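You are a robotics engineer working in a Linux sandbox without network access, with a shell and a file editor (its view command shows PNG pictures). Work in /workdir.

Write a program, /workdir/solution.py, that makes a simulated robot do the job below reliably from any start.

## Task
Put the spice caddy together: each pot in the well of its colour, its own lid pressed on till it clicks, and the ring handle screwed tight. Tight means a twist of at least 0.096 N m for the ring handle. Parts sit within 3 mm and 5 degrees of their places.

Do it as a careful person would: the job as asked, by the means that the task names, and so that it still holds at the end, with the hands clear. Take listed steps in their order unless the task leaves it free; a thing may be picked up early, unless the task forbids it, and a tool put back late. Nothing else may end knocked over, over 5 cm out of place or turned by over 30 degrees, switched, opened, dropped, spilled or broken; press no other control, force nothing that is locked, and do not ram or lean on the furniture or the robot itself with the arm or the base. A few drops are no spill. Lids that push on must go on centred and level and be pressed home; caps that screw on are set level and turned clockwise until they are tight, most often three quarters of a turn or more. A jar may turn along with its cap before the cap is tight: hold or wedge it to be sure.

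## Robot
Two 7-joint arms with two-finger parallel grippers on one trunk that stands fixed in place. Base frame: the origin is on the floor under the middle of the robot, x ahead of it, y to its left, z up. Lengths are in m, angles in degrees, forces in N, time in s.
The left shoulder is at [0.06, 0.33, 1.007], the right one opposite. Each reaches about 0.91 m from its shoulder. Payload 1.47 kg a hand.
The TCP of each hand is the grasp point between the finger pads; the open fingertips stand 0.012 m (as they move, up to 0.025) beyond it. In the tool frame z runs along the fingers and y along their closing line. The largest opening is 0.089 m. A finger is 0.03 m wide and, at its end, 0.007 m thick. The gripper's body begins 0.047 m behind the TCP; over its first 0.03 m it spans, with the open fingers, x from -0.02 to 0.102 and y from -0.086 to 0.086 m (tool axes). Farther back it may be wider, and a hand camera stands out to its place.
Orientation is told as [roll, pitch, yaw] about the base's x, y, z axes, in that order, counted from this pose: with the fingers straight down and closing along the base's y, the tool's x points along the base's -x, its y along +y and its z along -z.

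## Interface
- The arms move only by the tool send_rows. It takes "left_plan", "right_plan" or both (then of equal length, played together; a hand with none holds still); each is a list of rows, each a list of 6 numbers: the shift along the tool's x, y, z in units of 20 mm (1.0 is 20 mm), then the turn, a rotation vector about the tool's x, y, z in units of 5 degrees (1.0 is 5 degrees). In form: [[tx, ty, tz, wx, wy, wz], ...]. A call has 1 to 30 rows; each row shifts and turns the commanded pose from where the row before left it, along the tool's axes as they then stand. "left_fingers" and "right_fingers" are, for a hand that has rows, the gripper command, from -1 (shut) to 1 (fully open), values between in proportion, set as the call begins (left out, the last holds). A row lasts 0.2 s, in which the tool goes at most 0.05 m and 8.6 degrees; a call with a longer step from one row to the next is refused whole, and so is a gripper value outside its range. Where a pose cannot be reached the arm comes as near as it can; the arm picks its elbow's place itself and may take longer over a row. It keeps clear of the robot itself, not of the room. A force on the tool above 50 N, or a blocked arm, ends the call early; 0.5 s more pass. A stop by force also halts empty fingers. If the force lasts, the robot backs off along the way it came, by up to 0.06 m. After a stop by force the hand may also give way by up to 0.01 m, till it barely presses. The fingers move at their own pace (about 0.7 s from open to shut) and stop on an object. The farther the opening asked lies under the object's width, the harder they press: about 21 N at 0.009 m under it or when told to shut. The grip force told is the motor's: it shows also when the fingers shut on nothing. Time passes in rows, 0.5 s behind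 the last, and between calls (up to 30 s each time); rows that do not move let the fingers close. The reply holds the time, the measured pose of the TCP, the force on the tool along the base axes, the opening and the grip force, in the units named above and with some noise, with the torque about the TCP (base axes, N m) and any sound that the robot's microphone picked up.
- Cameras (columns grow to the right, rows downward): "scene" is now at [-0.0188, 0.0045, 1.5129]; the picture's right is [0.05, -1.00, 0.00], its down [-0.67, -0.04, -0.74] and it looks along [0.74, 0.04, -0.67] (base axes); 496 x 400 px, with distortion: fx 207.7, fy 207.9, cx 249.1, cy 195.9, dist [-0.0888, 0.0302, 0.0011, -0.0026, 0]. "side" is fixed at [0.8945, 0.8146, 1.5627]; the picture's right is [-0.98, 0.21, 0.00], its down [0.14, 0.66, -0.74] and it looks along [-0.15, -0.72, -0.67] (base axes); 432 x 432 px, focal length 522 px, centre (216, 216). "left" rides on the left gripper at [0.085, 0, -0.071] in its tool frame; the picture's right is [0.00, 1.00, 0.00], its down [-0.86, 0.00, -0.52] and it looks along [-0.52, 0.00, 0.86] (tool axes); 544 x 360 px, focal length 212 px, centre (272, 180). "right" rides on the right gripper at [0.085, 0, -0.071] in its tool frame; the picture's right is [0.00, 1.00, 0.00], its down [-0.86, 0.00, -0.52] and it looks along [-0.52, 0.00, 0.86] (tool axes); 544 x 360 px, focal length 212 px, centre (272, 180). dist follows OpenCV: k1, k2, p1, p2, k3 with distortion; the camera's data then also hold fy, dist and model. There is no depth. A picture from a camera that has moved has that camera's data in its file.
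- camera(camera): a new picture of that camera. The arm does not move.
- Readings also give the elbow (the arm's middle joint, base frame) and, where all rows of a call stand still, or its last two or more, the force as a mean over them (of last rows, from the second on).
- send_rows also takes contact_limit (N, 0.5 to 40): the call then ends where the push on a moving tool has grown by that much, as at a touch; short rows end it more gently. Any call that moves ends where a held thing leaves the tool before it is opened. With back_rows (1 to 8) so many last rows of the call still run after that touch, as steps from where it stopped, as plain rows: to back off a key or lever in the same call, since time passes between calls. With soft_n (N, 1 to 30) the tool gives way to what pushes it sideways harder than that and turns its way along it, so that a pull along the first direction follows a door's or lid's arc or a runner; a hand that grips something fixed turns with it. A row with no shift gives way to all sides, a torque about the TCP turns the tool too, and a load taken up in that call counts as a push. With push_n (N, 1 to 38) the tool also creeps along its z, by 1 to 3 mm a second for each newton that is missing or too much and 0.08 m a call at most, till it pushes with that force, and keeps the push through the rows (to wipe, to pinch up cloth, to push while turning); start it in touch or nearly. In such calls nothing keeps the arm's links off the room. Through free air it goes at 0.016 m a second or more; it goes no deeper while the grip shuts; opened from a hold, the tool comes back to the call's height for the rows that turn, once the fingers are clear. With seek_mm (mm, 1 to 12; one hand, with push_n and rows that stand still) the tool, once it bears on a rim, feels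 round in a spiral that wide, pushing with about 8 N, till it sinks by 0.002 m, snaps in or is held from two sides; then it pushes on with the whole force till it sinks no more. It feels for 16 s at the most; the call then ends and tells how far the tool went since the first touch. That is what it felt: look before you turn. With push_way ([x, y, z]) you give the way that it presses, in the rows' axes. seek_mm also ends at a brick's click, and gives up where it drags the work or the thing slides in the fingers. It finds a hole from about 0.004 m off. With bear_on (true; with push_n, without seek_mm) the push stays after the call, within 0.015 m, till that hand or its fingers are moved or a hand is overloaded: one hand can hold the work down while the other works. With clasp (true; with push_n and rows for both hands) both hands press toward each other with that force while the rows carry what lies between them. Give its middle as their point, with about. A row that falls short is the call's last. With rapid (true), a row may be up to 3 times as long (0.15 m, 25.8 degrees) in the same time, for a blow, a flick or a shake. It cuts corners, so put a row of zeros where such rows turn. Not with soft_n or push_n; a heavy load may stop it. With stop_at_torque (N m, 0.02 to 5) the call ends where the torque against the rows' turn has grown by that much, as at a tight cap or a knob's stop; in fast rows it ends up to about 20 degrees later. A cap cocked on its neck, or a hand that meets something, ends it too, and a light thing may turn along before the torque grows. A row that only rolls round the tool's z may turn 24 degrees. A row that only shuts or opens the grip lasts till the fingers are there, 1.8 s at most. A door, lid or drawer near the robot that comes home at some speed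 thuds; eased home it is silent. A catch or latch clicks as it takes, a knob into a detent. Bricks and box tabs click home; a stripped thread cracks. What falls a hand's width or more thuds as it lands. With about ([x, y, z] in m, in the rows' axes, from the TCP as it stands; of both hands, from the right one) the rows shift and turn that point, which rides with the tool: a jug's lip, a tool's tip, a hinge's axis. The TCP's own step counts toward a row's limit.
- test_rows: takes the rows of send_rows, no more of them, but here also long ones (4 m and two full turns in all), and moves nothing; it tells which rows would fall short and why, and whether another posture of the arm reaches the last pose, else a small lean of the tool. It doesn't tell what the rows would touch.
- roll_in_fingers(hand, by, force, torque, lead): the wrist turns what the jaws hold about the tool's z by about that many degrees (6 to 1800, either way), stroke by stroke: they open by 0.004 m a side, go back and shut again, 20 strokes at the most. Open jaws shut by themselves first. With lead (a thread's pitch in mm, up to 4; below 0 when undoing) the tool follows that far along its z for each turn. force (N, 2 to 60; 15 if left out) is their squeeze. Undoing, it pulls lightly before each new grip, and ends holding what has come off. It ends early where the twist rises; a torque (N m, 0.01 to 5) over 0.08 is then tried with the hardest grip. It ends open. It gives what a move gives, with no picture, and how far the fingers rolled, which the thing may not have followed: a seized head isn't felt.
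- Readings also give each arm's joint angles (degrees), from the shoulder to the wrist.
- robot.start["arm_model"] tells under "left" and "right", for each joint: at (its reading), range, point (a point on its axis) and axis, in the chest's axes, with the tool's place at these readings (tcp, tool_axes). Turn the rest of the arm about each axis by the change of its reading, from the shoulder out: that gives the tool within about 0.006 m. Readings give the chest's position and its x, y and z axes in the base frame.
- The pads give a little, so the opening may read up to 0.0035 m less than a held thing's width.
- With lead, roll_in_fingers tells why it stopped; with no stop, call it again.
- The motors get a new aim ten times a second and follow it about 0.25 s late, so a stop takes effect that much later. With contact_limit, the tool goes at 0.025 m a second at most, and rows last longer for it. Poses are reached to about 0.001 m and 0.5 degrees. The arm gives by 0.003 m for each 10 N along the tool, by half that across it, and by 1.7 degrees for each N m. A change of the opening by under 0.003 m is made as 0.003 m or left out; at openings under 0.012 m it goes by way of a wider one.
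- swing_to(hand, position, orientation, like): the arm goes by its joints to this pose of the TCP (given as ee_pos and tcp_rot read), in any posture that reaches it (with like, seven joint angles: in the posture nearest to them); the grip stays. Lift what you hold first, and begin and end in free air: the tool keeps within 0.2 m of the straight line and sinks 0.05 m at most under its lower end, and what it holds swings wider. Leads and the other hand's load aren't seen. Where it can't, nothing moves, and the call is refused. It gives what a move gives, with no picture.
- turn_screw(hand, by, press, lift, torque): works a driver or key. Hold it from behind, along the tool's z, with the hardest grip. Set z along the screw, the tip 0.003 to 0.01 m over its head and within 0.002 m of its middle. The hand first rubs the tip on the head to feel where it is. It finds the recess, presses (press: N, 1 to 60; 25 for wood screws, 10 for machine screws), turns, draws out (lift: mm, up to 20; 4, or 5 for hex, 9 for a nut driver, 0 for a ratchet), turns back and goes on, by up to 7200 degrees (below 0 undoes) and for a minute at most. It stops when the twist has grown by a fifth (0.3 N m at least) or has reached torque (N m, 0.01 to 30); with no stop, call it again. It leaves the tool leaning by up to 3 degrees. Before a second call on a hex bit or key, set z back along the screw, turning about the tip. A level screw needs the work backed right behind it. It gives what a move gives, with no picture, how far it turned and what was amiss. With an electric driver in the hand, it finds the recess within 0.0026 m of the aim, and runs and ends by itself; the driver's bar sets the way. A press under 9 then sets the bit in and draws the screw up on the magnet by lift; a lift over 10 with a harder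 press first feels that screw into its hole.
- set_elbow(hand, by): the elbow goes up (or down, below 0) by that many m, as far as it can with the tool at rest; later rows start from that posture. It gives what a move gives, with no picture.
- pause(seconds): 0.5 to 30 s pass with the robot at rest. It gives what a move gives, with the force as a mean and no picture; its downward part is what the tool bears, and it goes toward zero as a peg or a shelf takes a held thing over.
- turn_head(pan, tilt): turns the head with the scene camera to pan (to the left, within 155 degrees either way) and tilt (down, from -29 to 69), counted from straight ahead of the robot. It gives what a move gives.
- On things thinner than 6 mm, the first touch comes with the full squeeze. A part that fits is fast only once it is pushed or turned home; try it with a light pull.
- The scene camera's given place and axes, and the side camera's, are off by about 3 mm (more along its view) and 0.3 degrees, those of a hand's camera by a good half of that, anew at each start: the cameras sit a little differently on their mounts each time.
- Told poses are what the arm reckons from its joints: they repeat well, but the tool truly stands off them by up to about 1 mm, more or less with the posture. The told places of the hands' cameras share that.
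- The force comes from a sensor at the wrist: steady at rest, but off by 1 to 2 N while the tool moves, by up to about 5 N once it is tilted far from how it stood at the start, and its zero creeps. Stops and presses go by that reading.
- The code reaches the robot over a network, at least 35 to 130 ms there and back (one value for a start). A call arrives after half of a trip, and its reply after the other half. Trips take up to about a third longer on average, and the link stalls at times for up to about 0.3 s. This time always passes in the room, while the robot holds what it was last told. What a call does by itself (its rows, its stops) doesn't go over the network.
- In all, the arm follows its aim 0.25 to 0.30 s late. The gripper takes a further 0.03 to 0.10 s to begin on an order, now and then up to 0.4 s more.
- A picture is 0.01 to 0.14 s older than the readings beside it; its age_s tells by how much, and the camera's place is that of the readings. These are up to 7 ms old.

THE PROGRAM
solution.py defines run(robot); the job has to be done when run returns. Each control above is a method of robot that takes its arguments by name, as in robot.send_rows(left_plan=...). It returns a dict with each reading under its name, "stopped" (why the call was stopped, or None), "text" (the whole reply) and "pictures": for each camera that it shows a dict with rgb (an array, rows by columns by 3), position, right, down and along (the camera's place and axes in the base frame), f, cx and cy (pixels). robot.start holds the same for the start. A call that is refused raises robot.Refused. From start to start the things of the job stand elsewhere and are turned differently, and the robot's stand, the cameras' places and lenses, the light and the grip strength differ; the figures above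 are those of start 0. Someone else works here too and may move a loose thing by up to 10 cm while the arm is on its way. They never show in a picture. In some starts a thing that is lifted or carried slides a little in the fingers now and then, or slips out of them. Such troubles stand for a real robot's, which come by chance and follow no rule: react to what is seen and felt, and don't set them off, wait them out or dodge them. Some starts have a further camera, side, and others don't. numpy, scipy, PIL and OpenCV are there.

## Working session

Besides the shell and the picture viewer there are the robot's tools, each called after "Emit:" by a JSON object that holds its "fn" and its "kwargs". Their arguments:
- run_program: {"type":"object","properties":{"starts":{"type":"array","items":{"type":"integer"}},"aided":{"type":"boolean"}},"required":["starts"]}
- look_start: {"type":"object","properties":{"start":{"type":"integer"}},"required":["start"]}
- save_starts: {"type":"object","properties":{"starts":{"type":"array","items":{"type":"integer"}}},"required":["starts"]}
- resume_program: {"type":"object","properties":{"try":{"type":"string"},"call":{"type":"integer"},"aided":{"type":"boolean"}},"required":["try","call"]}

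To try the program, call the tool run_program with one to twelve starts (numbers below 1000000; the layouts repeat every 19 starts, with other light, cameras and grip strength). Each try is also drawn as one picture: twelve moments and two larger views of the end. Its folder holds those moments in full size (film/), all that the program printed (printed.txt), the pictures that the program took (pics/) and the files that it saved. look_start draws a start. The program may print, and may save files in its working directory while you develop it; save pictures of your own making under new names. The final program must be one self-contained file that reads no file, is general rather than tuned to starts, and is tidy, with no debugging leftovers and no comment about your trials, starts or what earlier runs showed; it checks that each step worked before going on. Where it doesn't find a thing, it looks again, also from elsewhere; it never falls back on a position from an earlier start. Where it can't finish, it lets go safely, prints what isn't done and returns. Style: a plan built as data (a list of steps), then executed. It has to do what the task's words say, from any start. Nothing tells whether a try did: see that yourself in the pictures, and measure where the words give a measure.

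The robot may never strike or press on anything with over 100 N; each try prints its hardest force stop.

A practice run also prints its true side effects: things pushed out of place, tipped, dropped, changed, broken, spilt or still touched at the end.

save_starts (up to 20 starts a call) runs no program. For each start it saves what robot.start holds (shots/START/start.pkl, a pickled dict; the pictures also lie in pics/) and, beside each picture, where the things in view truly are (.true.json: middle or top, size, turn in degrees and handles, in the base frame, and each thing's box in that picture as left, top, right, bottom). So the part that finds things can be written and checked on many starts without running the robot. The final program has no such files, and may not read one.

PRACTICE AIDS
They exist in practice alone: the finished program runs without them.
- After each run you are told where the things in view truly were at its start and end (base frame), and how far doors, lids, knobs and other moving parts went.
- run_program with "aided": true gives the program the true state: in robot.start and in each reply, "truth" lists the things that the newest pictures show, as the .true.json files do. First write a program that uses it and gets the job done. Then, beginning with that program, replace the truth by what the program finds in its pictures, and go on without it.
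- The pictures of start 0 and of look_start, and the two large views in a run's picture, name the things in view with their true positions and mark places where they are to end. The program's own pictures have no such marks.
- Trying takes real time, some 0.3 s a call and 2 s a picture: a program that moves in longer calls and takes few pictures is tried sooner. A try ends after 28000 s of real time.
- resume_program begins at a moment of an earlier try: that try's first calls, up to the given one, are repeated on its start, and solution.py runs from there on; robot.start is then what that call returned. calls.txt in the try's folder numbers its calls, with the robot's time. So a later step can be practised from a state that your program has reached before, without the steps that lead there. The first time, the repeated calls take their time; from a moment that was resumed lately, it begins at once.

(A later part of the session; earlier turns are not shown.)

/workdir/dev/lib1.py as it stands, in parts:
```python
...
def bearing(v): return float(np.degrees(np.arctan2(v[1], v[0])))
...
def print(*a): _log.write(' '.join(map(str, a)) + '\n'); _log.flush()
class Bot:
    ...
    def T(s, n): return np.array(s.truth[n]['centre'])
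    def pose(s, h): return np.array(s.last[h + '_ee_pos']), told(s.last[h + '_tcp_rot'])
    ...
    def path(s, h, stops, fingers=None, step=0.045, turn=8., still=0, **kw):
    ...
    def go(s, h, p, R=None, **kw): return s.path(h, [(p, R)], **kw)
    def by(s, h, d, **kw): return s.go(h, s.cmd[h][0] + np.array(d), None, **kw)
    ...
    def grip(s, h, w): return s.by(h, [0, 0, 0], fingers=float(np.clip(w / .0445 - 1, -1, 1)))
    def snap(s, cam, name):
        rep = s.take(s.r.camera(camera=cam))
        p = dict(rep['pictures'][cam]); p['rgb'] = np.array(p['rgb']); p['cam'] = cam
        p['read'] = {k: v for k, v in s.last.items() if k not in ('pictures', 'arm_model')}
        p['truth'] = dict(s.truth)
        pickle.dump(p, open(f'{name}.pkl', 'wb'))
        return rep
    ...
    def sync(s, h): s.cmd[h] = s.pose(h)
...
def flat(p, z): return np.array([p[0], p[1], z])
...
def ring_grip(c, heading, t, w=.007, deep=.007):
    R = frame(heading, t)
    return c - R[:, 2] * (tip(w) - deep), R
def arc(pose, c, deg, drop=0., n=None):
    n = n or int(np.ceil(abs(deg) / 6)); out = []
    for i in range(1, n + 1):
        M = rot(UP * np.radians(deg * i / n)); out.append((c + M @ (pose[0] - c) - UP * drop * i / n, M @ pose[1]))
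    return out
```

```bash
cd /workdir; dev/lg runs/010_start3/log.txt 230 | sed -E "s/\{'name': //g; s/'(centre|foot_top_z)': //g"; tail -1 runs/010_start3/calls.txt
```

```text
 err [0. 0. 3.] [0. 0. 0.] t=237.1 F=[-1.4, -0.1, 2.9] M=[0.16, 0.07, 0.02] o=0.0064 g=28.2   
 err [0. 0. 3.] [-0.  0.  0.] t=238.4 F=[-1.8, 0.0, 3.1] M=[0.14, 0.02, 0.03] o=0.0064 g=28.0   
press [0.7045 0.0783 0.8654] 'ring handle', [0.707, 0.072, 0.815], 'yaw': -67.0, 'tilt': 0, [0.763, 0.867]} 'caddy plate', [0.707, 0.072, 0.758], 'yaw': -90.0, 'tilt': 0, 'foot_t
 err [0.5 0.3 2.4] [ 0.3 -0.1 -1.1] t=242.1 F=[0.1, 0.7, 3.3] M=[0.26, 0.09, -0.7] o=0.0064 g=27.7   
 err [0.5 0.3 2.4] [ 0.1 -0.2 -0.9] t=243.4 F=[1.4, 0.6, 3.1] M=[0.22, 0.13, -0.66] o=0.0064 g=27.9   
ccw [0.7012 0.0698 0.8648] 'ring handle', [0.708, 0.072, 0.815], 'yaw': 22.0, 'tilt': 0, [0.763, 0.867]} 'caddy plate', [0.708, 0.072, 0.758], 'yaw': -4.0, 'tilt': 0, 'foot_top_z
 err [0.4 0.  2.1] [-0.3  0.1  0. ] t=247.0 F=[0.3, 0.0, 1.9] M=[0.11, 0.0, 0.03] o=0.0064 g=27.8  {'stop_at_torque': 0.2} 
 err [0.4 0.  2.1] [-0.3  0.1  0. ] t=248.4 F=[0.4, -0.3, 2.7] M=[0.1, -0.03, 0.02] o=0.0064 g=28.0   
cw0 [0.7049 0.0783 0.8645] 'ring handle', [0.708, 0.072, 0.815], 'yaw': -67.0, 'tilt': 0, [0.763, 0.866]} 'caddy plate', [0.708, 0.072, 0.758], 'yaw': -4.0, 'tilt': 0, 'foot_top_
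 err [-0.1 -0.2 -0.2] [-0.2 -0.2  0. ] t=249.6 F=[0.3, -0.5, 0.2] M=[0.08, 0.05, -0.01] o=0.06 g=0.1  {'left_fingers': 0.348314606741573} 
 err [0.1 0.  0.3] [ 0. -0. -0.] t=250.9 F=[0.2, -0.4, 0.3] M=[0.09, 0.04, 0.0] o=0.06 g=0.1   
open1 [0.7045 0.0781 0.8625] 'ring handle', [0.708, 0.072, 0.815], 'yaw': -67.0, 'tilt': 0, [0.763, 0.866]} 'caddy plate', [0.708, 0.072, 0.758], 'yaw': -4.0, 'tilt': 0, 'foot_to
 err [-0.1  0.3  0.3] [-0.   0.1  0. ] t=254.5 F=[-0.5, 0.2, 0.3] M=[-0.02, -0.06, -0.02] o=0.06 g=0.0   
 err [0.2 0.3 0.9] [-0.   0.1  0. ] t=256.2 F=[-0.7, 0.3, 0.3] M=[-0.03, -0.09, -0.03] o=0.0391 g=27.5  {'left_fingers': -1.0} 
 err [0.1 0.7 1.1] [0.1 0.2 0. ] t=259.7 F=[0.8, 1.0, 0.3] M=[0.12, 0.0, -0.01] o=0.0391 g=27.7  {'stop_at_torque': 0.2} 
 err [0.1 0.7 1.1] [0.1 0.2 0.1] t=261.1 F=[0.9, 0.3, 0.3] M=[0.11, -0.01, 0.0] o=0.0391 g=27.6   
cw1 [0.7048 0.0781 0.8647] 'ring handle', [0.708, 0.072, 0.814], 'yaw': -157.0, 'tilt': 0, [0.763, 0.866]} 'caddy plate', [0.708, 0.072, 0.758], 'yaw': -4.0, 'tilt': 0, 'foot_top
 err [-0.8  0.5  1.4] [0.1 0.2 0.1] t=262.3 F=[-0.1, -0.6, 0.2] M=[0.1, -0.02, 0.01] o=0.06 g=0.1  {'left_fingers': 0.348314606741573} 
 err [0. 0. 0.] [ 0.  0. -0.] t=263.6 F=[-0.1, -0.6, 0.1] M=[0.11, -0.01, 0.01] o=0.06 g=0.1   
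open2 [0.7039 0.0779 0.865 ] 'ring handle', [0.708, 0.072, 0.814], 'yaw': -157.0, 'tilt': 0, [0.763, 0.866]} 'caddy plate', [0.708, 0.072, 0.758], 'yaw': -4.0, 'tilt': 0, 'foot_t
 err [ 0.1 -0.5  0.4] [0.1 0.3 0.2] t=267.4 F=[-0.2, 0.0, 0.7] M=[0.01, 0.0, -0.01] o=0.06 g=0.0   
 err [-0.  -0.1  0.2] [0.1 0.3 0.2] t=268.7 F=[-0.9, 0.9, 0.5] M=[0.04, 0.0, 0.02] o=0.0064 g=27.7  {'left_fingers': -1.0} 
 err [0.3 0.6 0.7] [ 0.1  0.3 -0.2] t=272.3 F=[0.4, 3.0, -0.2] M=[0.34, 0.06, 0.03] o=0.0064 g=27.6  {'stop_at_torque': 0.2} 
 err [0.3 0.6 0.7] [ 0.1  0.3 -0.1] t=273.6 F=[-0.1, 2.7, -0.1] M=[0.33, 0.01, 0.04] o=0.0064 g=27.6   
cw2 [0.7049 0.0783 0.8652] 'ring handle', [0.708, 0.072, 0.814], 'yaw': 113.0, 'tilt': 0, [0.762, 0.866]} 'caddy plate', [0.708, 0.072, 0.758], 'yaw': -4.0, 'tilt': 0, 'foot_top_
 err [-0.7 -0.2  0.8] [ 0.   0.2 -0. ] t=275.0 F=[-0.3, -0.7, 0.2] M=[0.11, -0.05, 0.04] o=0.0605 g=0.1  {'left_fingers': 0.348314606741573} 
 err [ 0.   0.1 -0.1] [0. 0. 0.] t=276.4 F=[-0.2, -0.4, 0.2] M=[0.08, -0.03, 0.04] o=0.0605 g=0.0   
open3 [0.7039 0.0776 0.8652] 'ring handle', [0.708, 0.072, 0.814], 'yaw': 113.0, 'tilt': 0, [0.762, 0.866]} 'caddy plate', [0.708, 0.072, 0.758], 'yaw': -4.0, 'tilt': 0, 'foot_to
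 err [ 0.2 -0.4  1.1] [ 0.2 -0.1  0.2] t=280.0 F=[-0.1, -0.2, 0.7] M=[0.04, 0.04, 0.02] o=0.0605 g=0.0   
 err [-0.1  0.   1.2] [ 0.1 -0.1  0.2] t=281.6 F=[-1.0, 2.3, 2.8] M=[0.26, 0.06, 0.01] o=0.0391 g=28.3  {'left_fingers': -1.0} 
 err [-0.1  0.5  1.2] [ 0.  -0.1 -0. ] t=285.2 F=[1.8, 3.0, 0.1] M=[0.15, 0.04, 0.05] o=0.0391 g=28.2  {'stop_at_torque': 0.2} 
 err [-0.1  0.5  1.2] [ 0.  -0.1 -0. ] t=286.5 F=[2.0, 2.8, 0.0] M=[0.16, 0.02, 0.05] o=0.0391 g=27.9   
cw3 [0.7046 0.0779 0.8638] 'ring handle', [0.708, 0.072, 0.814], 'yaw': 23.0, 'tilt': 0, [0.762, 0.866]} 'caddy plate', [0.708, 0.072, 0.758], 'yaw': -4.0, 'tilt': 0, 'foot_top_z
 err [0.  0.3 1.3] [ 0.  -0.1 -0.1] t=288.1 F=[-0.2, -0.6, 0.0] M=[0.1, -0.03, 0.03] o=0.06 g=0.1  {'left_fingers': 0.348314606741573} 
 err [0.  0.1 0. ] [0. 0. 0.] t=289.5 F=[-0.2, -0.3, 0.2] M=[0.06, -0.02, 0.03] o=0.06 g=0.0   
open4 [0.7047 0.0778 0.8639] 'ring handle', [0.708, 0.072, 0.814], 'yaw': 22.0, 'tilt': 0, [0.762, 0.866]} 'caddy plate', [0.708, 0.072, 0.758], 'yaw': -4.0, 'tilt': 0, 'foot_top
 err [-0.1 -0.6 -0.2] [-0.2  0.   0.3] t=293.2 F=[-0.1, 0.4, 0.4] M=[-0.06, 0.01, -0.03] o=0.06 g=0.1   
 err [-0.5 -0.5 -0.3] [-0.1 -0.   0.3] t=294.4 F=[-0.7, 0.5, 0.3] M=[0.0, 0.0, 0.01] o=0.0064 g=27.8  {'left_fingers': -1.0} 
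 err [-0.2  1.  -0. ] [ 0.1 -0.  -0. ] t=298.0 F=[0.9, 3.4, 0.3] M=[0.19, 0.09, 0.06] o=0.0064 g=27.5  {'stop_at_torque': 0.2} 
 err [-0.2  0.9 -0. ] [ 0.1 -0.  -0. ] t=299.3 F=[0.8, 3.8, 0.3] M=[0.2, 0.08, 0.06] o=0.0064 g=28.1   
cw4 [0.7044 0.0786 0.8635] 'ring handle', [0.708, 0.072, 0.814], 'yaw': -67.0, 'tilt': 0, [0.762, 0.865]} 'caddy plate', [0.708, 0.072, 0.758], 'yaw': -4.0, 'tilt': 0, 'foot_top_
 err [-0.6  1.1 -0.1] [ 0.  -0.1 -0.2] t=301.4 F=[0.2, -0.8, 0.4] M=[0.13, 0.04, 0.01] o=0.06 g=0.1  {'left_fingers': 0.348314606741573} 
 err [ 0.   0.1 -0.1] [0. 0. 0.] t=302.7 F=[0.1, -0.7, 0.1] M=[0.11, 0.02, 0.02] o=0.06 g=0.0   
open5 [0.704  0.0789 0.8633] 'ring handle', [0.708, 0.072, 0.814], 'yaw': -67.0, 'tilt': 0, [0.762, 0.865]} 'caddy plate', [0.708, 0.072, 0.758], 'yaw': -4.0, 'tilt': 0, 'foot_to
 err [-0.9 -2.4  0.7] [-0.4  0.   0.4] t=306.3 F=[-0.3, 0.0, 0.4] M=[0.0, -0.04, 0.0] o=0.06 g=0.1   
 err [-1.2 -1.   0.7] [-0.2  0.1  0.6] t=308.0 F=[-1.3, 2.7, 1.0] M=[-0.06, -0.02, -0.02] o=0.0391 g=28.2  {'left_fingers': -1.0} 
 err [-0.3  1.4  1. ] [0.1 0.  0.5] t=311.5 F=[2.3, 3.2, 0.2] M=[0.18, 0.15, 0.06] o=0.0389 g=28.1  {'stop_at_torque': 0.2} 
 err [-0.3  1.4  1. ] [-0.   0.   0.5] t=313.0 F=[2.4, 3.4, 0.1] M=[0.1, 0.14, 0.05] o=0.0389 g=27.4   
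cw5 [0.7044 0.0788 0.8636] 'ring handle', [0.708, 0.072, 0.813], 'yaw': -158.0, 'tilt': 0, [0.762, 0.865]} 'caddy plate', [0.708, 0.072, 0.758], 'yaw': -4.0, 'tilt': 0, 'foot_top
 err [-0.2  1.4  1. ] [-0.   0.   0.4] t=314.6 F=[0.1, -0.7, 0.2] M=[0.11, 0.04, 0.01] o=0.06 g=0.1  {'left_fingers': 0.348314606741573} 
 err [0. 0. 0.] [-0.  0.  0.] t=316.0 F=[0.0, -0.7, 0.1] M=[0.1, 0.02, 0.01] o=0.06 g=0.1   
open6 [0.7045 0.0788 0.8636] 'ring handle', [0.708, 0.072, 0.813], 'yaw': -158.0, 'tilt': 0, [0.762, 0.865]} 'caddy plate', [0.708, 0.072, 0.758], 'yaw': -4.0, 'tilt': 0, 'foot_t
 err [-1.5 -4.2  0.1] [-0.1  0.1 -0.2] t=319.6 F=[0.0, -0.3, 0.6] M=[0.04, 0.03, 0.02] o=0.06 g=0.0   
 err [-1.9 -1.6 -0.9] [0.  0.2 0.2] t=320.9 F=[-3.4, 3.3, 1.1] M=[0.0, 0.03, 0.02] o=0.0064 g=28.3  {'left_fingers': -1.0} 
 err [-0.7  1.9 -0.7] [0.3 0.1 0.1] t=324.5 F=[-0.2, 4.9, 0.1] M=[0.24, 0.11, 0.06] o=0.0064 g=27.8  {'stop_at_torque': 0.2} 
 err [-0.7  1.9 -0.7] [0.3 0.1 0.1] t=325.8 F=[0.2, 4.9, 0.1] M=[0.23, 0.1, 0.04] o=0.0064 g=27.4   
cw6 [0.7039 0.0796 0.8628] 'ring handle', [0.708, 0.071, 0.813], 'yaw': 113.0, 'tilt': 0, [0.761, 0.865]} 'caddy plate', [0.708, 0.071, 0.758], 'yaw': -4.0, 'tilt': 0, 'foot_top_
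 err [-0.4  2.  -0.2] [0.2 0.1 0. ] t=327.5 F=[0.2, -0.8, 0.0] M=[0.12, 0.04, 0.02] o=0.06 g=0.1  {'left_fingers': 0.348314606741573} 
 err [ 0.   0.  -0.1] [-0.  0.  0.] t=328.8 F=[0.1, -1.0, 0.3] M=[0.15, 0.03, 0.03] o=0.06 g=0.0   
open7 [0.7042 0.0797 0.8632] 'ring handle', [0.708, 0.071, 0.813], 'yaw': 113.0, 'tilt': 0, [0.761, 0.865]} 'caddy plate', [0.708, 0.071, 0.758], 'yaw': -4.0, 'tilt': 0, 'foot_to
 err [-2.  -7.   0.5] [-0.2 -0.1 -0. ] t=332.4 F=[0.1, 0.0, 0.0] M=[0.02, 0.02, 0.0] o=0.06 g=0.0   
 err [-2.  -1.9  0.1] [0.  0.1 0.2] t=334.1 F=[-1.3, 4.8, 1.4] M=[0.18, 0.04, 0.07] o=0.0389 g=27.9  {'left_fingers': -1.0} 
 err [-0.4  0.8  0.1] [ 0.  -0.1  0.4] t=337.6 F=[1.1, 6.5, -0.1] M=[0.25, -0.06, 0.05] o=0.0389 g=27.8  {'stop_at_torque': 0.2} 
 err [-0.4  0.7  0.1] [ 0.  -0.1  0.5] t=339.0 F=[0.8, 6.6, 0.2] M=[0.23, 0.05, 0.07] o=0.0389 g=28.1   
cw7 [0.7043 0.0781 0.8617] 'ring handle', [0.708, 0.07, 0.813], 'yaw': 18.0, 'tilt': 0, [0.761, 0.865]} 'caddy plate', [0.708, 0.07, 0.758], 'yaw': -5.0, 'tilt': 0, 'foot_top_z':
 err [-0.4  0.9  0.1] [0.1 0.  0.4] t=340.4 F=[0.0, -0.6, 0.0] M=[0.09, 0.01, 0.01] o=0.06 g=0.1  {'left_fingers': 0.348314606741573} 
 err [0.  0.  0.1] [0. 0. 0.] t=341.7 F=[0.0, -0.8, -0.2] M=[0.11, 0.01, 0.01] o=0.06 g=0.0   
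open8 [0.7043 0.0783 0.8618] 'ring handle', [0.708, 0.07, 0.813], 'yaw': 18.0, 'tilt': 0, [0.761, 0.865]} 'caddy plate', [0.708, 0.07, 0.758], 'yaw': -5.0, 'tilt': 0, 'foot_top_z
 err [-2.2 -7.3  0.7] [-0.2 -0.2 -0.7] t=345.3 F=[-0.6, 0.0, 0.5] M=[0.01, -0.04, 0.0] o=0.06 g=0.1   
 err [-3.4 -4.4 -0.1] [-0.  -0.  -0.5] t=346.5 F=[-4.7, 3.9, 1.1] M=[0.07, 0.01, 0.04] o=0.0064 g=27.7  {'left_fingers': -1.0} 
 err [-1.1 -1.2  0.2] [0.1 0.1 0.1] t=350.1 F=[2.1, 5.3, 0.2] M=[0.27, 0.03, 0.09] o=0.0064 g=28.2  {'stop_at_torque': 0.2} 
 err [-1.1 -1.3  0.2] [0.1 0.1 0.1] t=351.4 F=[2.0, 5.0, 0.0] M=[0.28, 0.04, 0.1] o=0.0064 g=28.0   
cw8 [0.7035 0.0764 0.8627] 'ring handle', [0.708, 0.066, 0.813], 'yaw': -66.0, 'tilt': 0, [0.761, 0.864]} 'caddy plate', [0.708, 0.066, 0.758], 'yaw': -5.0, 'tilt': 0, 'foot_top_
 err [-1.2 -1.8  0.3] [-0.1  0.2  0.1] t=353.0 F=[-0.2, -0.7, 0.0] M=[0.11, -0.02, 0.02] o=0.06 g=0.0  {'left_fingers': 0.348314606741573} 
 err [0.  0.1 0. ] [-0. -0.  0.] t=354.4 F=[-0.2, -0.8, 0.1] M=[0.13, -0.01, 0.04] o=0.06 g=0.1   
open9 [0.7034 0.076  0.8628] 'ring handle', [0.708, 0.066, 0.813], 'yaw': -66.0, 'tilt': 0, [0.761, 0.864]} 'caddy plate', [0.708, 0.066, 0.758], 'yaw': -5.0, 'tilt': 0, 'foot_to
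 err [-1.7 -5.9  0.7] [-0.4 -0.2 -0.5] t=358.0 F=[-0.3, -0.1, 0.1] M=[0.03, -0.03, 0.0] o=0.06 g=0.0   
 err [-1.7 -6.9  1. ] [-0.6 -0.3 -0.8] t=359.6 F=[1.2, -2.4, 0.2] M=[0.02, 0.01, 0.01] o=0.0391 g=27.1  {'left_fingers': -1.0} 
 err [-0.2 -3.4  1.1] [-0.5 -0.2 -0.6] t=363.3 F=[2.7, 2.9, 0.0] M=[0.12, 0.0, 0.09] o=0.0391 g=27.0  {'stop_at_torque': 0.2} 
 err [-0.2 -3.4  1.1] [-0.6 -0.2 -0.8] t=364.6 F=[2.8, 2.9, -0.1] M=[0.11, -0.01, 0.07] o=0.0391 g=27.5   
cw9 [0.7045 0.074  0.8627] 'ring handle', [0.708, 0.066, 0.812], 'yaw': -156.0, 'tilt': 0, [0.761, 0.864]} 'caddy plate', [0.708, 0.066, 0.758], 'yaw': -5.0, 'tilt': 0, 'foot_top
 err [-0.1 -3.5  1.1] [-0.6 -0.2 -0.9] t=366.5 F=[-0.1, -0.5, 0.0] M=[0.09, -0.02, 0.02] o=0.06 g=0.0  {'left_fingers': 0.348314606741573} 
 err [0. 0. 0.] [ 0.1  0.  -0. ] t=367.8 F=[-0.3, -0.6, -0.1] M=[0.09, -0.04, 0.03] o=0.06 g=0.0   
open10 [0.7046 0.0739 0.8627] 'ring handle', [0.708, 0.066, 0.812], 'yaw': -156.0, 'tilt': 0, [0.761, 0.864]} 'caddy plate', [0.708, 0.066, 0.758], 'yaw': -5.0, 'tilt': 0, 'foot_
 err [-2.1 -3.6 -0.5] [ 0.  -0.3  0.3] t=371.4 F=[0.2, 0.0, 0.4] M=[0.02, 0.06, 0.03] o=0.06 g=0.1   
 err [-2.  -5.6 -0.2] [-0.1 -0.3  0.2] t=372.8 F=[1.6, -2.3, 0.5] M=[-0.03, 0.04, -0.01] o=0.0064 g=28.2  {'left_fingers': -1.0} 
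 err [-1.1 -3.  -0. ] [ 0.  -0.3  0.4] t=376.3 F=[4.4, -0.8, -0.2] M=[0.06, 0.01, 0.03] o=0.0064 g=28.2  {'stop_at_torque': 0.2} 
 err [-1.2 -3.  -0. ] [-0.1 -0.3  0.4] t=377.7 F=[4.8, -0.7, 0.0] M=[0.07, 0.06, 0.04] o=0.0064 g=28.4   
cw10 [0.7034 0.0747 0.8625] 'ring handle', [0.707, 0.067, 0.812], 'yaw': 114.0, 'tilt': 0, [0.76, 0.864]} 'caddy plate', [0.707, 0.067, 0.758], 'yaw': -5.0, 'tilt': 0, 'foot_top_
 err [-1.7 -2.8 -0.1] [-0.  -0.2  0.3] t=379.3 F=[0.0, -0.2, 0.1] M=[0.05, 0.01, 0.0] o=0.0596 g=0.1  {'left_fingers': 0.348314606741573} 
 err [0.1 0.1 0. ] [-0.  0.  0.] t=380.7 F=[0.1, -0.2, 0.2] M=[0.05, 0.03, 0.0] o=0.0596 g=0.1   
open11 [0.703  0.075  0.8624] 'ring handle', [0.707, 0.067, 0.812], 'yaw': 114.0, 'tilt': 0, [0.76, 0.864]} 'caddy plate', [0.707, 0.067, 0.758], 'yaw': -5.0, 'tilt': 0, 'foot_to
 err [-0.8 -0.3  1. ] [ 0.2  0.3 -0.2] t=384.4 F=[-0.3, -0.4, 0.5] M=[0.05, 0.0, 0.0] o=0.0596 g=0.0   
 err [-0.  -4.   1.7] [ 0.  -0.1 -0.2] t=385.6 F=[1.4, -4.0, 0.1] M=[-0.11, -0.09, -0.02] o=0.0391 g=27.9  {'left_fingers': -1.0} 
 err [-0.3 -4.6  2.2] [ 0.  -0.1 -0.1] t=389.1 F=[3.2, -5.0, -0.1] M=[-0.09, 0.05, 0.04] o=0.0391 g=28.0  {'stop_at_torque': 0.2} 
 err [-0.4 -4.6  2.2] [ 0.  -0.1 -0.1] t=390.5 F=[2.9, -4.8, -0.1] M=[-0.09, 0.04, 0.04] o=0.0391 g=28.1   
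cw11 [0.7043 0.0728 0.8628] 'ring handle', [0.707, 0.068, 0.812], 'yaw': 23.0, 'tilt': 0, [0.76, 0.864]} 'caddy plate', [0.707, 0.068, 0.758], 'yaw': -5.0, 'tilt': 0, 'foot_top_z
 err [-0.3 -4.7  2.2] [-0.   0.  -0.2] t=391.9 F=[0.0, -0.1, -0.1] M=[0.02, -0.01, 0.0] o=0.06 g=0.0  {'left_fingers': 0.348314606741573} 
 err [0. 0. 0.] [0. 0. 0.] t=393.2 F=[0.0, -0.2, -0.1] M=[0.04, 0.0, 0.0] o=0.06 g=0.1   
open12 [0.7044 0.0727 0.8628] 'ring handle', [0.707, 0.068, 0.812], 'yaw': 23.0, 'tilt': 0, [0.76, 0.864]} 'caddy plate', [0.707, 0.068, 0.758], 'yaw': -5.0, 'tilt': 0, 'foot_top
 err [-0.8  3.5 -1.6] [-0.  -0.  -0.1] t=396.8 F=[-0.5, 0.1, -0.1] M=[0.0, -0.09, 0.01] o=0.06 g=0.1   
 err [-0.6  0.  -1.6] [-0.2  0.  -0.3] t=398.0 F=[2.4, -4.0, 0.4] M=[-0.05, -0.03, -0.02] o=0.0064 g=28.0  {'left_fingers': -1.0} 
 err [-2.6 -2.3 -1.3] [-0.   0.1 -0.5] t=401.5 F=[0.4, -6.7, -0.1] M=[-0.11, 0.03, 0.03] o=0.0064 g=28.4  {'stop_at_torque': 0.2} 
 err [-2.6 -2.3 -1.3] [-0.   0.1 -0.5] t=402.9 F=[0.9, -6.9, -0.2] M=[-0.05, 0.03, 0.0] o=0.0064 g=28.3   
cw12 [0.702  0.0754 0.8602] 'ring handle', [0.704, 0.072, 0.812], 'yaw': -67.0, 'tilt': 0, [0.76, 0.863]} 'caddy plate', [0.704, 0.072, 0.758], 'yaw': -5.0, 'tilt': 0, 'foot_top_
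 err [-2.5 -2.2 -1.4] [-0.   0.1 -0.4] t=404.5 F=[0.4, -0.6, 0.0] M=[0.09, 0.06, 0.01] o=0.0596 g=0.0  {'left_fingers': 0.348314606741573} 
 err [0.  0.1 0. ] [ 0. -0. -0.] t=405.9 F=[0.3, -0.9, -0.1] M=[0.12, 0.05, 0.02] o=0.0596 g=0.0   
open13 [0.7021 0.0756 0.8601] 'ring handle', [0.704, 0.072, 0.812], 'yaw': -67.0, 'tilt': 0, [0.76, 0.863]} 'caddy plate', [0.704, 0.072, 0.758], 'yaw': -5.0, 'tilt': 0, 'foot_to
 err [0.8 5.9 0.1] [0.4 0.1 0.6] t=409.5 F=[-0.4, 0.2, 0.8] M=[-0.03, -0.01, -0.02] o=0.0596 g=0.0   
 err [1.1 3.  1.4] [ 0.2 -0.2  0.2] t=410.9 F=[1.9, -3.1, 0.6] M=[0.06, 0.05, -0.01] o=0.0389 g=27.6  {'left_fingers': -1.0} 
 err [-2.8 -2.1  1.8] [ 0.1  0.  -0.2] t=414.5 F=[-3.7, -7.6, 1.7] M=[0.01, -0.02, 0.03] o=0.0389 g=27.7  {'stop_at_torque': 0.2} 
 err [-2.8 -2.   1.8] [ 0.1  0.  -0.2] t=415.8 F=[-3.4, -7.5, 1.6] M=[0.02, 0.0, 0.02] o=0.0389 g=26.9   
cw13 [0.7019 0.0754 0.8624] 'ring handle', [0.702, 0.075, 0.811], 'yaw': -159.0, 'tilt': 0, [0.76, 0.863]} 'caddy plate', [0.702, 0.075, 0.758], 'yaw': -6.0, 'tilt': 0, 'foot_top
 err [-2.8 -2.   1.8] [ 0.1  0.  -0.2] t=416.6 F=[-3.4, -7.5, 1.3] M=[0.02, -0.04, 0.03] o=0.0389 g=28.2   
329 416.6 s send_rows
```

```bash
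cd /workdir; cat > dev/e8.py <<'E'
def run(robot):
    b = Bot(robot); h = 'left'
    b.grip(h, .06); b.by(h, [0, 0, .03]); b.by(h, [0, 0, .003], still=2); b.sync(h)
    b.snap('scene', 'sc')
    def rep(n): b.snap(h, 'x'); t = b.truth['ring handle']; print(n, t['yaw'], t['foot_top_z'], t['centre'], b.truth['caddy plate']['yaw'])
    s = flat(b.T('ring handle'), .76 + .085); y = b.truth['ring handle']['yaw'] + 180
    for i in range(0, 16):
        w = .039 if i % 2 else .007
        s = flat(s, b.truth['ring handle']['foot_top_z'][0] + .085)
        if i: b.grip(h, .06); b.path(h, arc(b.cmd[h], s, 90)[:-1] + [ring_grip(s, y, 20, w)])
        else:
            p, R = ring_grip(s, y, 20, w); b.path(h, [(p + [0, 0, .03], R), (p, R)])
        b.grip(h, 0)
        r = b.path(h, arc(b.cmd[h], s, -90, .00025), stop_at_torque=.1); rep(f'cw{i}')
        if r['stopped']: break
    for i in range(14):
        b.path(h, arc(b.cmd[h], s, -2), still=2); rep('more')
    b.by(h, [0, 0, 0])
E
cat dev/lib1.py dev/e8.py > solution.py
```

```text
(no output)
```

Emit:
{"fn": "resume_program", "kwargs": {"try": "010_start3", "call": 329, "aided": true}}

```text
start 3: the program ran to its end; ended at 456 s after 42 calls; force stops 0; side effects: sc handle is still touched; picture: runs/011_start3/film.png
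truly, at the start (base frame, m): caddy plate middle [0.707, 0.072, 0.758], turned -90.0 degrees; red spice pot middle [0.56, 0.287, 0.77], turned -76.0 degrees; green spice pot middle [0.783, 0.273, 0.77], turned -71.0 degrees; blue spice pot middle [0.566, 0.089, 0.77], turned -60.0 degrees; white spice pot middle [0.678, 0.206, 0.77], turned -108.0 degrees; ring handle middle [0.769, -0.13, 0.757], turned -167.0 degrees; red pot lid middle [0.661, -0.113, 0.769], turned 138.0 degrees; green pot lid middle [0.57, -0.134, 0.769], turned -67.0 degrees; blue pot lid middle [0.759, -0.241, 0.769], turned 111.0 degrees; white pot lid middle [0.623, -0.247, 0.769], turned 152.0 degrees
truly, at the end (base frame, m): caddy plate middle [0.702, 0.075, 0.758], turned -6.0 degrees; red spice pot middle [0.663, 0.044, 0.774], turned -9.0 degrees; green spice pot middle [0.733, 0.036, 0.774], turned -10.0 degrees; blue spice pot middle [0.741, 0.107, 0.774], turned 23.0 degrees; white spice pot middle [0.671, 0.115, 0.774], turned -36.0 degrees; ring handle middle [0.702, 0.075, 0.811], turned 17.0 degrees; red pot lid middle [0.663, 0.044, 0.808], turned -124.0 degrees; green pot lid middle [0.733, 0.036, 0.808], turned 25.0 degrees; blue pot lid middle [0.741, 0.107, 0.808], turned -146.0 degrees; white pot lid middle [0.671, 0.115, 0.808], turned -106.0 degrees; plain brass plate middle [0.75, -0.41, 0.76], turned 0.0 degrees; spice caddy leaflet middle [1.013, -0.243, 0.875], turned -135.0 degrees
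```

```bash
cd /workdir; dev/lg runs/011_start3/log.txt 230 | grep -v "fingers': 0.34" | sed -E "s/\{'name': //g; s/'(centre|foot_top_z)': //g"; tail -1 runs/011_start3/calls.txt
```

```text
 err [ 3.5  7.9 -0.4] [ 0.  -0.1  0.5] t=418.9 F=[0.3, -0.6, 0.6] M=[0.11, 0.05, 0.0] o=0.06 g=0.1   
 err [ 3.1  7.6 -0.8] [-0.   0.   0.5] t=420.1 F=[-0.1, 0.0, -0.1] M=[0.01, -0.01, 0.01] o=0.06 g=0.0   
 err [ 0.3 -0.3 -0. ] [0.2 0.3 0.1] t=423.4 F=[-0.3, 0.0, 0.2] M=[0.0, 0.0, -0.02] o=0.06 g=0.1   
 err [-0.   0.5  0.2] [ 0.2 -0.2  0.1] t=425.0 F=[-0.5, 0.8, 1.6] M=[-0.02, -0.02, 0.02] o=0.0064 g=27.8  {'left_fingers': -1.0} 
 err [-0.1 -0.2  0. ] [-0.1 -0.1  0. ] t=428.5 F=[0.3, 0.5, 0.3] M=[0.04, -0.01, 0.03] o=0.0064 g=28.1  {'stop_at_torque': 0.1} 
cw0 111.0 [0.759, 0.863] [0.702, 0.075, 0.811] -6.0
 err [-0.7 -0.1  0.5] [ 0. -0. -0.] t=433.3 F=[-0.1, 0.0, 0.4] M=[0.02, 0.03, 0.01] o=0.06 g=0.1   
 err [-0.8 -0.   0.3] [ 0. -0. -0.] t=434.9 F=[-0.3, 0.0, 0.5] M=[0.01, 0.01, 0.0] o=0.0389 g=27.7  {'left_fingers': -1.0} 
 err [-1.   0.6  0.4] [0.3 0.1 5.7] t=438.6 F=[0.7, 0.5, 0.4] M=[0.11, 0.02, -0.11] o=0.0389 g=27.4  {'stop_at_torque': 0.1} ['stopped in row 15 (left hand): the torque grew by the amount asked; the commanded pose is now the measu
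cw1 27.0 [0.759, 0.863] [0.702, 0.075, 0.811] -6.0
 err [-0.1 -0.   0. ] [ 0.  -0.   0.7] t=439.8 F=[0.2, -0.1, -0.1] M=[0.07, 0.04, 0.16] o=0.0389 g=27.9   
more 26.0 [0.759, 0.863] [0.702, 0.075, 0.811] -6.0
 err [-0. -0.  0.] [-0.  -0.   0.7] t=441.0 F=[-0.2, -0.3, 0.4] M=[0.08, -0.02, 0.19] o=0.0389 g=27.5   
more 24.0 [0.759, 0.863] [0.702, 0.075, 0.811] -6.0
 err [-0.2 -0.2 -0.1] [ 0.  -0.   0.8] t=442.2 F=[-0.4, -0.7, 0.3] M=[0.1, -0.01, 0.19] o=0.0389 g=28.1   
more 22.0 [0.759, 0.863] [0.702, 0.075, 0.811] -6.0
 err [-0.2 -0.2 -0.2] [ 0.  -0.   0.7] t=443.4 F=[-0.4, -1.1, 0.6] M=[0.14, 0.0, 0.2] o=0.0389 g=27.6   
more 20.0 [0.759, 0.863] [0.702, 0.075, 0.811] -6.0
 err [-0.2 -0.1 -0.2] [ 0.  -0.   0.9] t=444.6 F=[-0.8, -0.8, 0.2] M=[0.12, -0.05, 0.2] o=0.0389 g=28.2   
more 18.0 [0.759, 0.863] [0.702, 0.075, 0.811] -6.0
 err [-0.1 -0.2 -0.1] [-0. -0.  1.] t=445.8 F=[-0.3, -1.0, 0.1] M=[0.11, -0.02, 0.32] o=0.0389 g=27.8   
more 17.0 [0.759, 0.863] [0.702, 0.075, 0.811] -6.0
 err [-0.2 -0.2 -0.1] [-0.   0.1  1.1] t=447.0 F=[-0.2, -0.4, 0.3] M=[0.13, 0.01, 0.25] o=0.0389 g=27.5   
more 17.0 [0.759, 0.863] [0.702, 0.075, 0.811] -6.0
 err [-0.1 -0.4 -0.1] [0. 0. 1.] t=448.2 F=[-0.2, -1.0, 0.2] M=[0.08, 0.0, 0.23] o=0.0389 g=27.6   
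more 17.0 [0.759, 0.863] [0.702, 0.075, 0.811] -6.0
 err [-0.  -0.3  0. ] [-0.   0.1  0.8] t=449.4 F=[-0.3, -0.3, 0.4] M=[0.08, -0.01, 0.17] o=0.0389 g=27.3   
more 17.0 [0.759, 0.863] [0.702, 0.075, 0.811] -6.0
 err [-0.1 -0.3  0. ] [-0.   0.1  0.9] t=450.6 F=[0.0, -0.6, 0.4] M=[0.14, 0.01, 0.12] o=0.0384 g=26.2   
more 17.0 [0.759, 0.863] [0.702, 0.075, 0.811] -6.0
 err [-0.1 -0.4  0. ] [0.  0.  0.8] t=451.8 F=[0.3, -0.6, 0.6] M=[0.06, 0.01, 0.06] o=0.038 g=25.8   
more 17.0 [0.759, 0.863] [0.702, 0.075, 0.811] -6.0
 err [-0.3 -0.2  0. ] [0.  0.  0.6] t=453.1 F=[-0.2, 0.1, 0.4] M=[0.05, -0.03, 0.04] o=0.038 g=24.9   
more 17.0 [0.759, 0.863] [0.702, 0.075, 0.811] -6.0
 err [-0.4 -0.2  0. ] [0.  0.  0.6] t=454.4 F=[0.0, -0.5, 0.5] M=[0.1, -0.03, 0.02] o=0.0375 g=23.9   
more 17.0 [0.759, 0.863] [0.702, 0.075, 0.811] -6.0
 err [-0.3 -0.1  0. ] [0.  0.  0.5] t=455.6 F=[0.3, -0.3, 0.3] M=[0.06, -0.04, -0.02] o=0.0373 g=22.8   
more 17.0 [0.759, 0.863] [0.702, 0.075, 0.811] -6.0
 err [-0.4 -0.1  0. ] [0.  0.  0.5] t=456.4 F=[0.4, -0.2, 0.2] M=[0.04, -0.03, -0.05] o=0.0373 g=23.0   
371 456.4 s send_rows
```

```bash
cd /workdir; cat > dev/e9.py <<'E'
def run(robot):
    b = Bot(robot); h = 'left'
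    b.grip(h, .06); b.by(h, [0, 0, .03]); b.by(h, [0, 0, .003], still=2); b.sync(h)
    b.snap('scene', 'sc')
    def rep(n): b.snap(h, 'x'); t = b.truth['ring handle']; print(n, t['yaw'], t['foot_top_z'], t['centre'], b.truth['caddy plate']['yaw'])
    s = flat(b.T('ring handle'), .759 + .085); y = b.truth['ring handle']['yaw']
    p, R = ring_grip(s, y, 20); b.path(h, [(p + [0, 0, .03], R), (p, R)], still=3)
    b.grip(h, 0)
    for i in range(9):
        b.path(h, arc(b.cmd[h], s, -.7), still=3); rep('more')
    b.by(h, [0, 0, 0])
E
cat dev/lib1.py dev/e9.py > solution.py; sed -n '205,214p' runs/009_start3/calls.txt
```

```text
205 227.0 s camera
206 229.8 s send_rows
207 229.8 s camera
208 230.8 s send_rows
209 230.8 s camera
210 232.7 s send_rows
211 232.8 s camera
212 234.5 s send_rows
213 234.5 s camera
214 235.9 s send_rows
```

Emit:
{"fn": "resume_program", "kwargs": {"try": "011_start3", "call": 371, "aided": true}}

```text
start 3: the program ran to its end; ended at 480 s after 25 calls; force stops 0; side effects: sc handle is still touched; picture: runs/012_start3/film.png
truly, at the start (base frame, m): caddy plate middle [0.707, 0.072, 0.758], turned -90.0 degrees; red spice pot middle [0.56, 0.287, 0.77], turned -76.0 degrees; green spice pot middle [0.783, 0.273, 0.77], turned -71.0 degrees; blue spice pot middle [0.566, 0.089, 0.77], turned -60.0 degrees; white spice pot middle [0.678, 0.206, 0.77], turned -108.0 degrees; ring handle middle [0.769, -0.13, 0.757], turned -167.0 degrees; red pot lid middle [0.661, -0.113, 0.769], turned 138.0 degrees; green pot lid middle [0.57, -0.134, 0.769], turned -67.0 degrees; blue pot lid middle [0.759, -0.241, 0.769], turned 111.0 degrees; white pot lid middle [0.623, -0.247, 0.769], turned 152.0 degrees
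truly, at the end (base frame, m): caddy plate middle [0.702, 0.075, 0.758], turned -11.0 degrees; red spice pot middle [0.661, 0.048, 0.774], turned -15.0 degrees; green spice pot middle [0.73, 0.033, 0.774], turned -15.0 degrees; blue spice pot middle [0.745, 0.103, 0.774], turned 18.0 degrees; white spice pot middle [0.675, 0.117, 0.774], turned -41.0 degrees; ring handle middle [0.702, 0.075, 0.811], turned 12.0 degrees; red pot lid middle [0.661, 0.047, 0.808], turned -129.0 degrees; green pot lid middle [0.73, 0.033, 0.808], turned 20.0 degrees; blue pot lid middle [0.744, 0.103, 0.808], turned -151.0 degrees; white pot lid middle [0.675, 0.117, 0.808], turned -111.0 degrees; plain brass plate middle [0.75, -0.41, 0.76], turned 0.0 degrees; spice caddy leaflet middle [1.013, -0.243, 0.875], turned -135.0 degrees
```

```bash
cd /workdir; dev/lg runs/012_start3/log.txt 230 | grep -v "fingers': 0.34" | sed -E "s/\{'name': //g; s/'(centre|foot_top_z)': //g"; tail -1 runs/012_start3/calls.txt
```

```text
 err [-1.1 -0.1 -1.3] [ 0.   0.1 -0.1] t=459.0 F=[-0.5, -0.6, 0.0] M=[0.07, -0.03, 0.03] o=0.06 g=0.0   
 err [-0.2  0.1  0.2] [0. 0. 0.] t=461.0 F=[-0.4, -0.5, 0.2] M=[0.09, -0.05, 0.02] o=0.06 g=0.0   
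 err [-0.1 -0.4  0.1] [ 0.1 -0.2 -0.1] t=465.4 F=[-0.2, 0.0, 0.7] M=[0.0, 0.02, 0.02] o=0.06 g=0.0   
 err [-0.1  0.1  0.3] [ 0.1 -0.2  0.1] t=466.7 F=[-0.6, 0.9, 0.8] M=[0.01, 0.01, 0.13] o=0.0064 g=27.7  {'left_fingers': -1.0} 
 err [-0.1  0.   0.3] [ 0.1 -0.2  0.8] t=468.1 F=[-0.1, 0.3, 0.6] M=[-0.03, 0.03, 0.27] o=0.0064 g=28.4   
more 17.0 [0.759, 0.863] [0.702, 0.075, 0.811] -6.0
 err [-0.2  0.3  0.1] [-0.2 -0.3  1.2] t=469.5 F=[-0.3, -0.2, 0.5] M=[-0.03, 0.0, 0.52] o=0.0064 g=27.8   
more 17.0 [0.759, 0.863] [0.702, 0.075, 0.811] -6.0
 err [-0.2  0.4  0.1] [-0.1 -0.2  1. ] t=470.9 F=[-0.1, -0.7, 0.6] M=[-0.12, 0.02, 0.56] o=0.0064 g=28.1   
more 16.0 [0.759, 0.863] [0.702, 0.075, 0.811] -7.0
 err [-0.2  0.5  0.1] [-0.2 -0.3  1.1] t=472.3 F=[-0.5, -0.5, 0.2] M=[-0.02, -0.02, 0.51] o=0.0064 g=27.7   
more 16.0 [0.759, 0.863] [0.702, 0.075, 0.811] -7.0
 err [-0.2  0.5 -0. ] [-0.3 -0.4  1.2] t=473.7 F=[-0.1, -0.5, 0.4] M=[-0.03, 0.0, 0.56] o=0.0064 g=28.1   
more 15.0 [0.759, 0.863] [0.702, 0.075, 0.811] -8.0
 err [ 0.   0.5 -0. ] [-0.3 -0.4  1.1] t=475.1 F=[0.4, -0.9, 0.4] M=[-0.05, -0.01, 0.56] o=0.0064 g=28.2   
more 14.0 [0.759, 0.863] [0.702, 0.075, 0.811] -9.0
 err [0.1 0.3 0.1] [-0.1 -0.2  1.1] t=476.5 F=[0.2, -0.8, 0.5] M=[-0.15, 0.05, 0.54] o=0.0064 g=27.6   
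more 14.0 [0.759, 0.863] [0.702, 0.075, 0.811] -9.0
 err [0.1 0.3 0.1] [-0.2 -0.4  1.3] t=477.9 F=[-0.3, -0.4, 0.4] M=[-0.08, 0.0, 0.59] o=0.0064 g=27.8   
more 13.0 [0.759, 0.863] [0.702, 0.075, 0.811] -10.0
 err [0.3 0.4 0.1] [-0.1 -0.2  0.9] t=479.3 F=[0.1, -0.5, 0.4] M=[-0.15, 0.02, 0.49] o=0.0064 g=27.3   
more 12.0 [0.759, 0.863] [0.702, 0.075, 0.811] -11.0
 err [0.3 0.4 0.1] [-0.1 -0.2  0.9] t=480.1 F=[0.1, -0.5, 0.5] M=[-0.19, 0.02, 0.55] o=0.0064 g=28.2   
396 480.1 s send_rows
```

```bash
cd /workdir; cat > dev/e10.py <<'E'
def run(robot):
    b = Bot(robot); h = 'left'
    b.snap('scene', 'sc')
    def rep(n): b.snap(h, 'x'); t = b.truth['ring handle']; print(n, (b.pose(h)[0] - p) * 1e3, t['tilt'], t['foot_top_z'], t['centre'], b.truth['caddy plate']['centre'])
    s = flat(b.T('caddy plate'), .767 + .085); rad = bearing(s - b.sh[h])
    p, R = ring_grip(s, rad - 45, 20)
    for off in ([4, 0], [0, 3], [-2.5, 0], [0, -2], [1.5, 0], [0, 1], [0, 0]):
        o = np.r_[off, 0] * 1e-3
        b.by(h, [0, 0, .008]); b.by(h, [0, 0, .002], still=2); b.sync(h); rep('up')
        b.go(h, p + o + [0, 0, .004], R, still=2)
        b.go(h, p + o + [0, 0, -.008], R, step=.002, contact_limit=3); rep(f'touch {off}')
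        b.by(h, [0, 0, -.004], still=3); rep('press')
    b.by(h, [0, 0, .008]); b.by(h, [0, 0, .002], still=2); rep('up')
    b.by(h, [0, 0, 0])
E
cat dev/lib1.py dev/e10.py > solution.py
```

```text
(no output)
```

Emit:
{"fn": "resume_program", "kwargs": {"try": "009_start3", "call": 208, "aided": true}}

```text
start 3: the program ran to its end; ended at 278 s after 61 calls; force stops 0; side effects: sc handle is still touched; picture: runs/013_start3/film.png
truly, at the start (base frame, m): caddy plate middle [0.707, 0.072, 0.758], turned -90.0 degrees; red spice pot middle [0.56, 0.287, 0.77], turned -76.0 degrees; green spice pot middle [0.783, 0.273, 0.77], turned -71.0 degrees; blue spice pot middle [0.566, 0.089, 0.77], turned -60.0 degrees; white spice pot middle [0.678, 0.206, 0.77], turned -108.0 degrees; ring handle middle [0.769, -0.13, 0.757], turned -167.0 degrees; red pot lid middle [0.661, -0.113, 0.769], turned 138.0 degrees; green pot lid middle [0.57, -0.134, 0.769], turned -67.0 degrees; blue pot lid middle [0.759, -0.241, 0.769], turned 111.0 degrees; white pot lid middle [0.623, -0.247, 0.769], turned 152.0 degrees
truly, at the end (base frame, m): caddy plate middle [0.705, 0.073, 0.758], turned -90.0 degrees; red spice pot middle [0.669, 0.108, 0.774], turned -91.0 degrees; green spice pot middle [0.67, 0.037, 0.774], turned -92.0 degrees; blue spice pot middle [0.74, 0.038, 0.774], turned -58.0 degrees; white spice pot middle [0.74, 0.108, 0.774], turned -114.0 degrees; ring handle middle [0.707, 0.072, 0.824], turned -67.0 degrees; red pot lid middle [0.669, 0.108, 0.808], turned 154.0 degrees; green pot lid middle [0.669, 0.037, 0.808], turned -57.0 degrees; blue pot lid middle [0.74, 0.038, 0.808], turned 133.0 degrees; white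 pot lid middle [0.74, 0.108, 0.808], turned 176.0 degrees; plain brass plate middle [0.75, -0.41, 0.76], turned 0.0 degrees; spice caddy leaflet middle [1.013, -0.243, 0.875], turned -135.0 degrees
```

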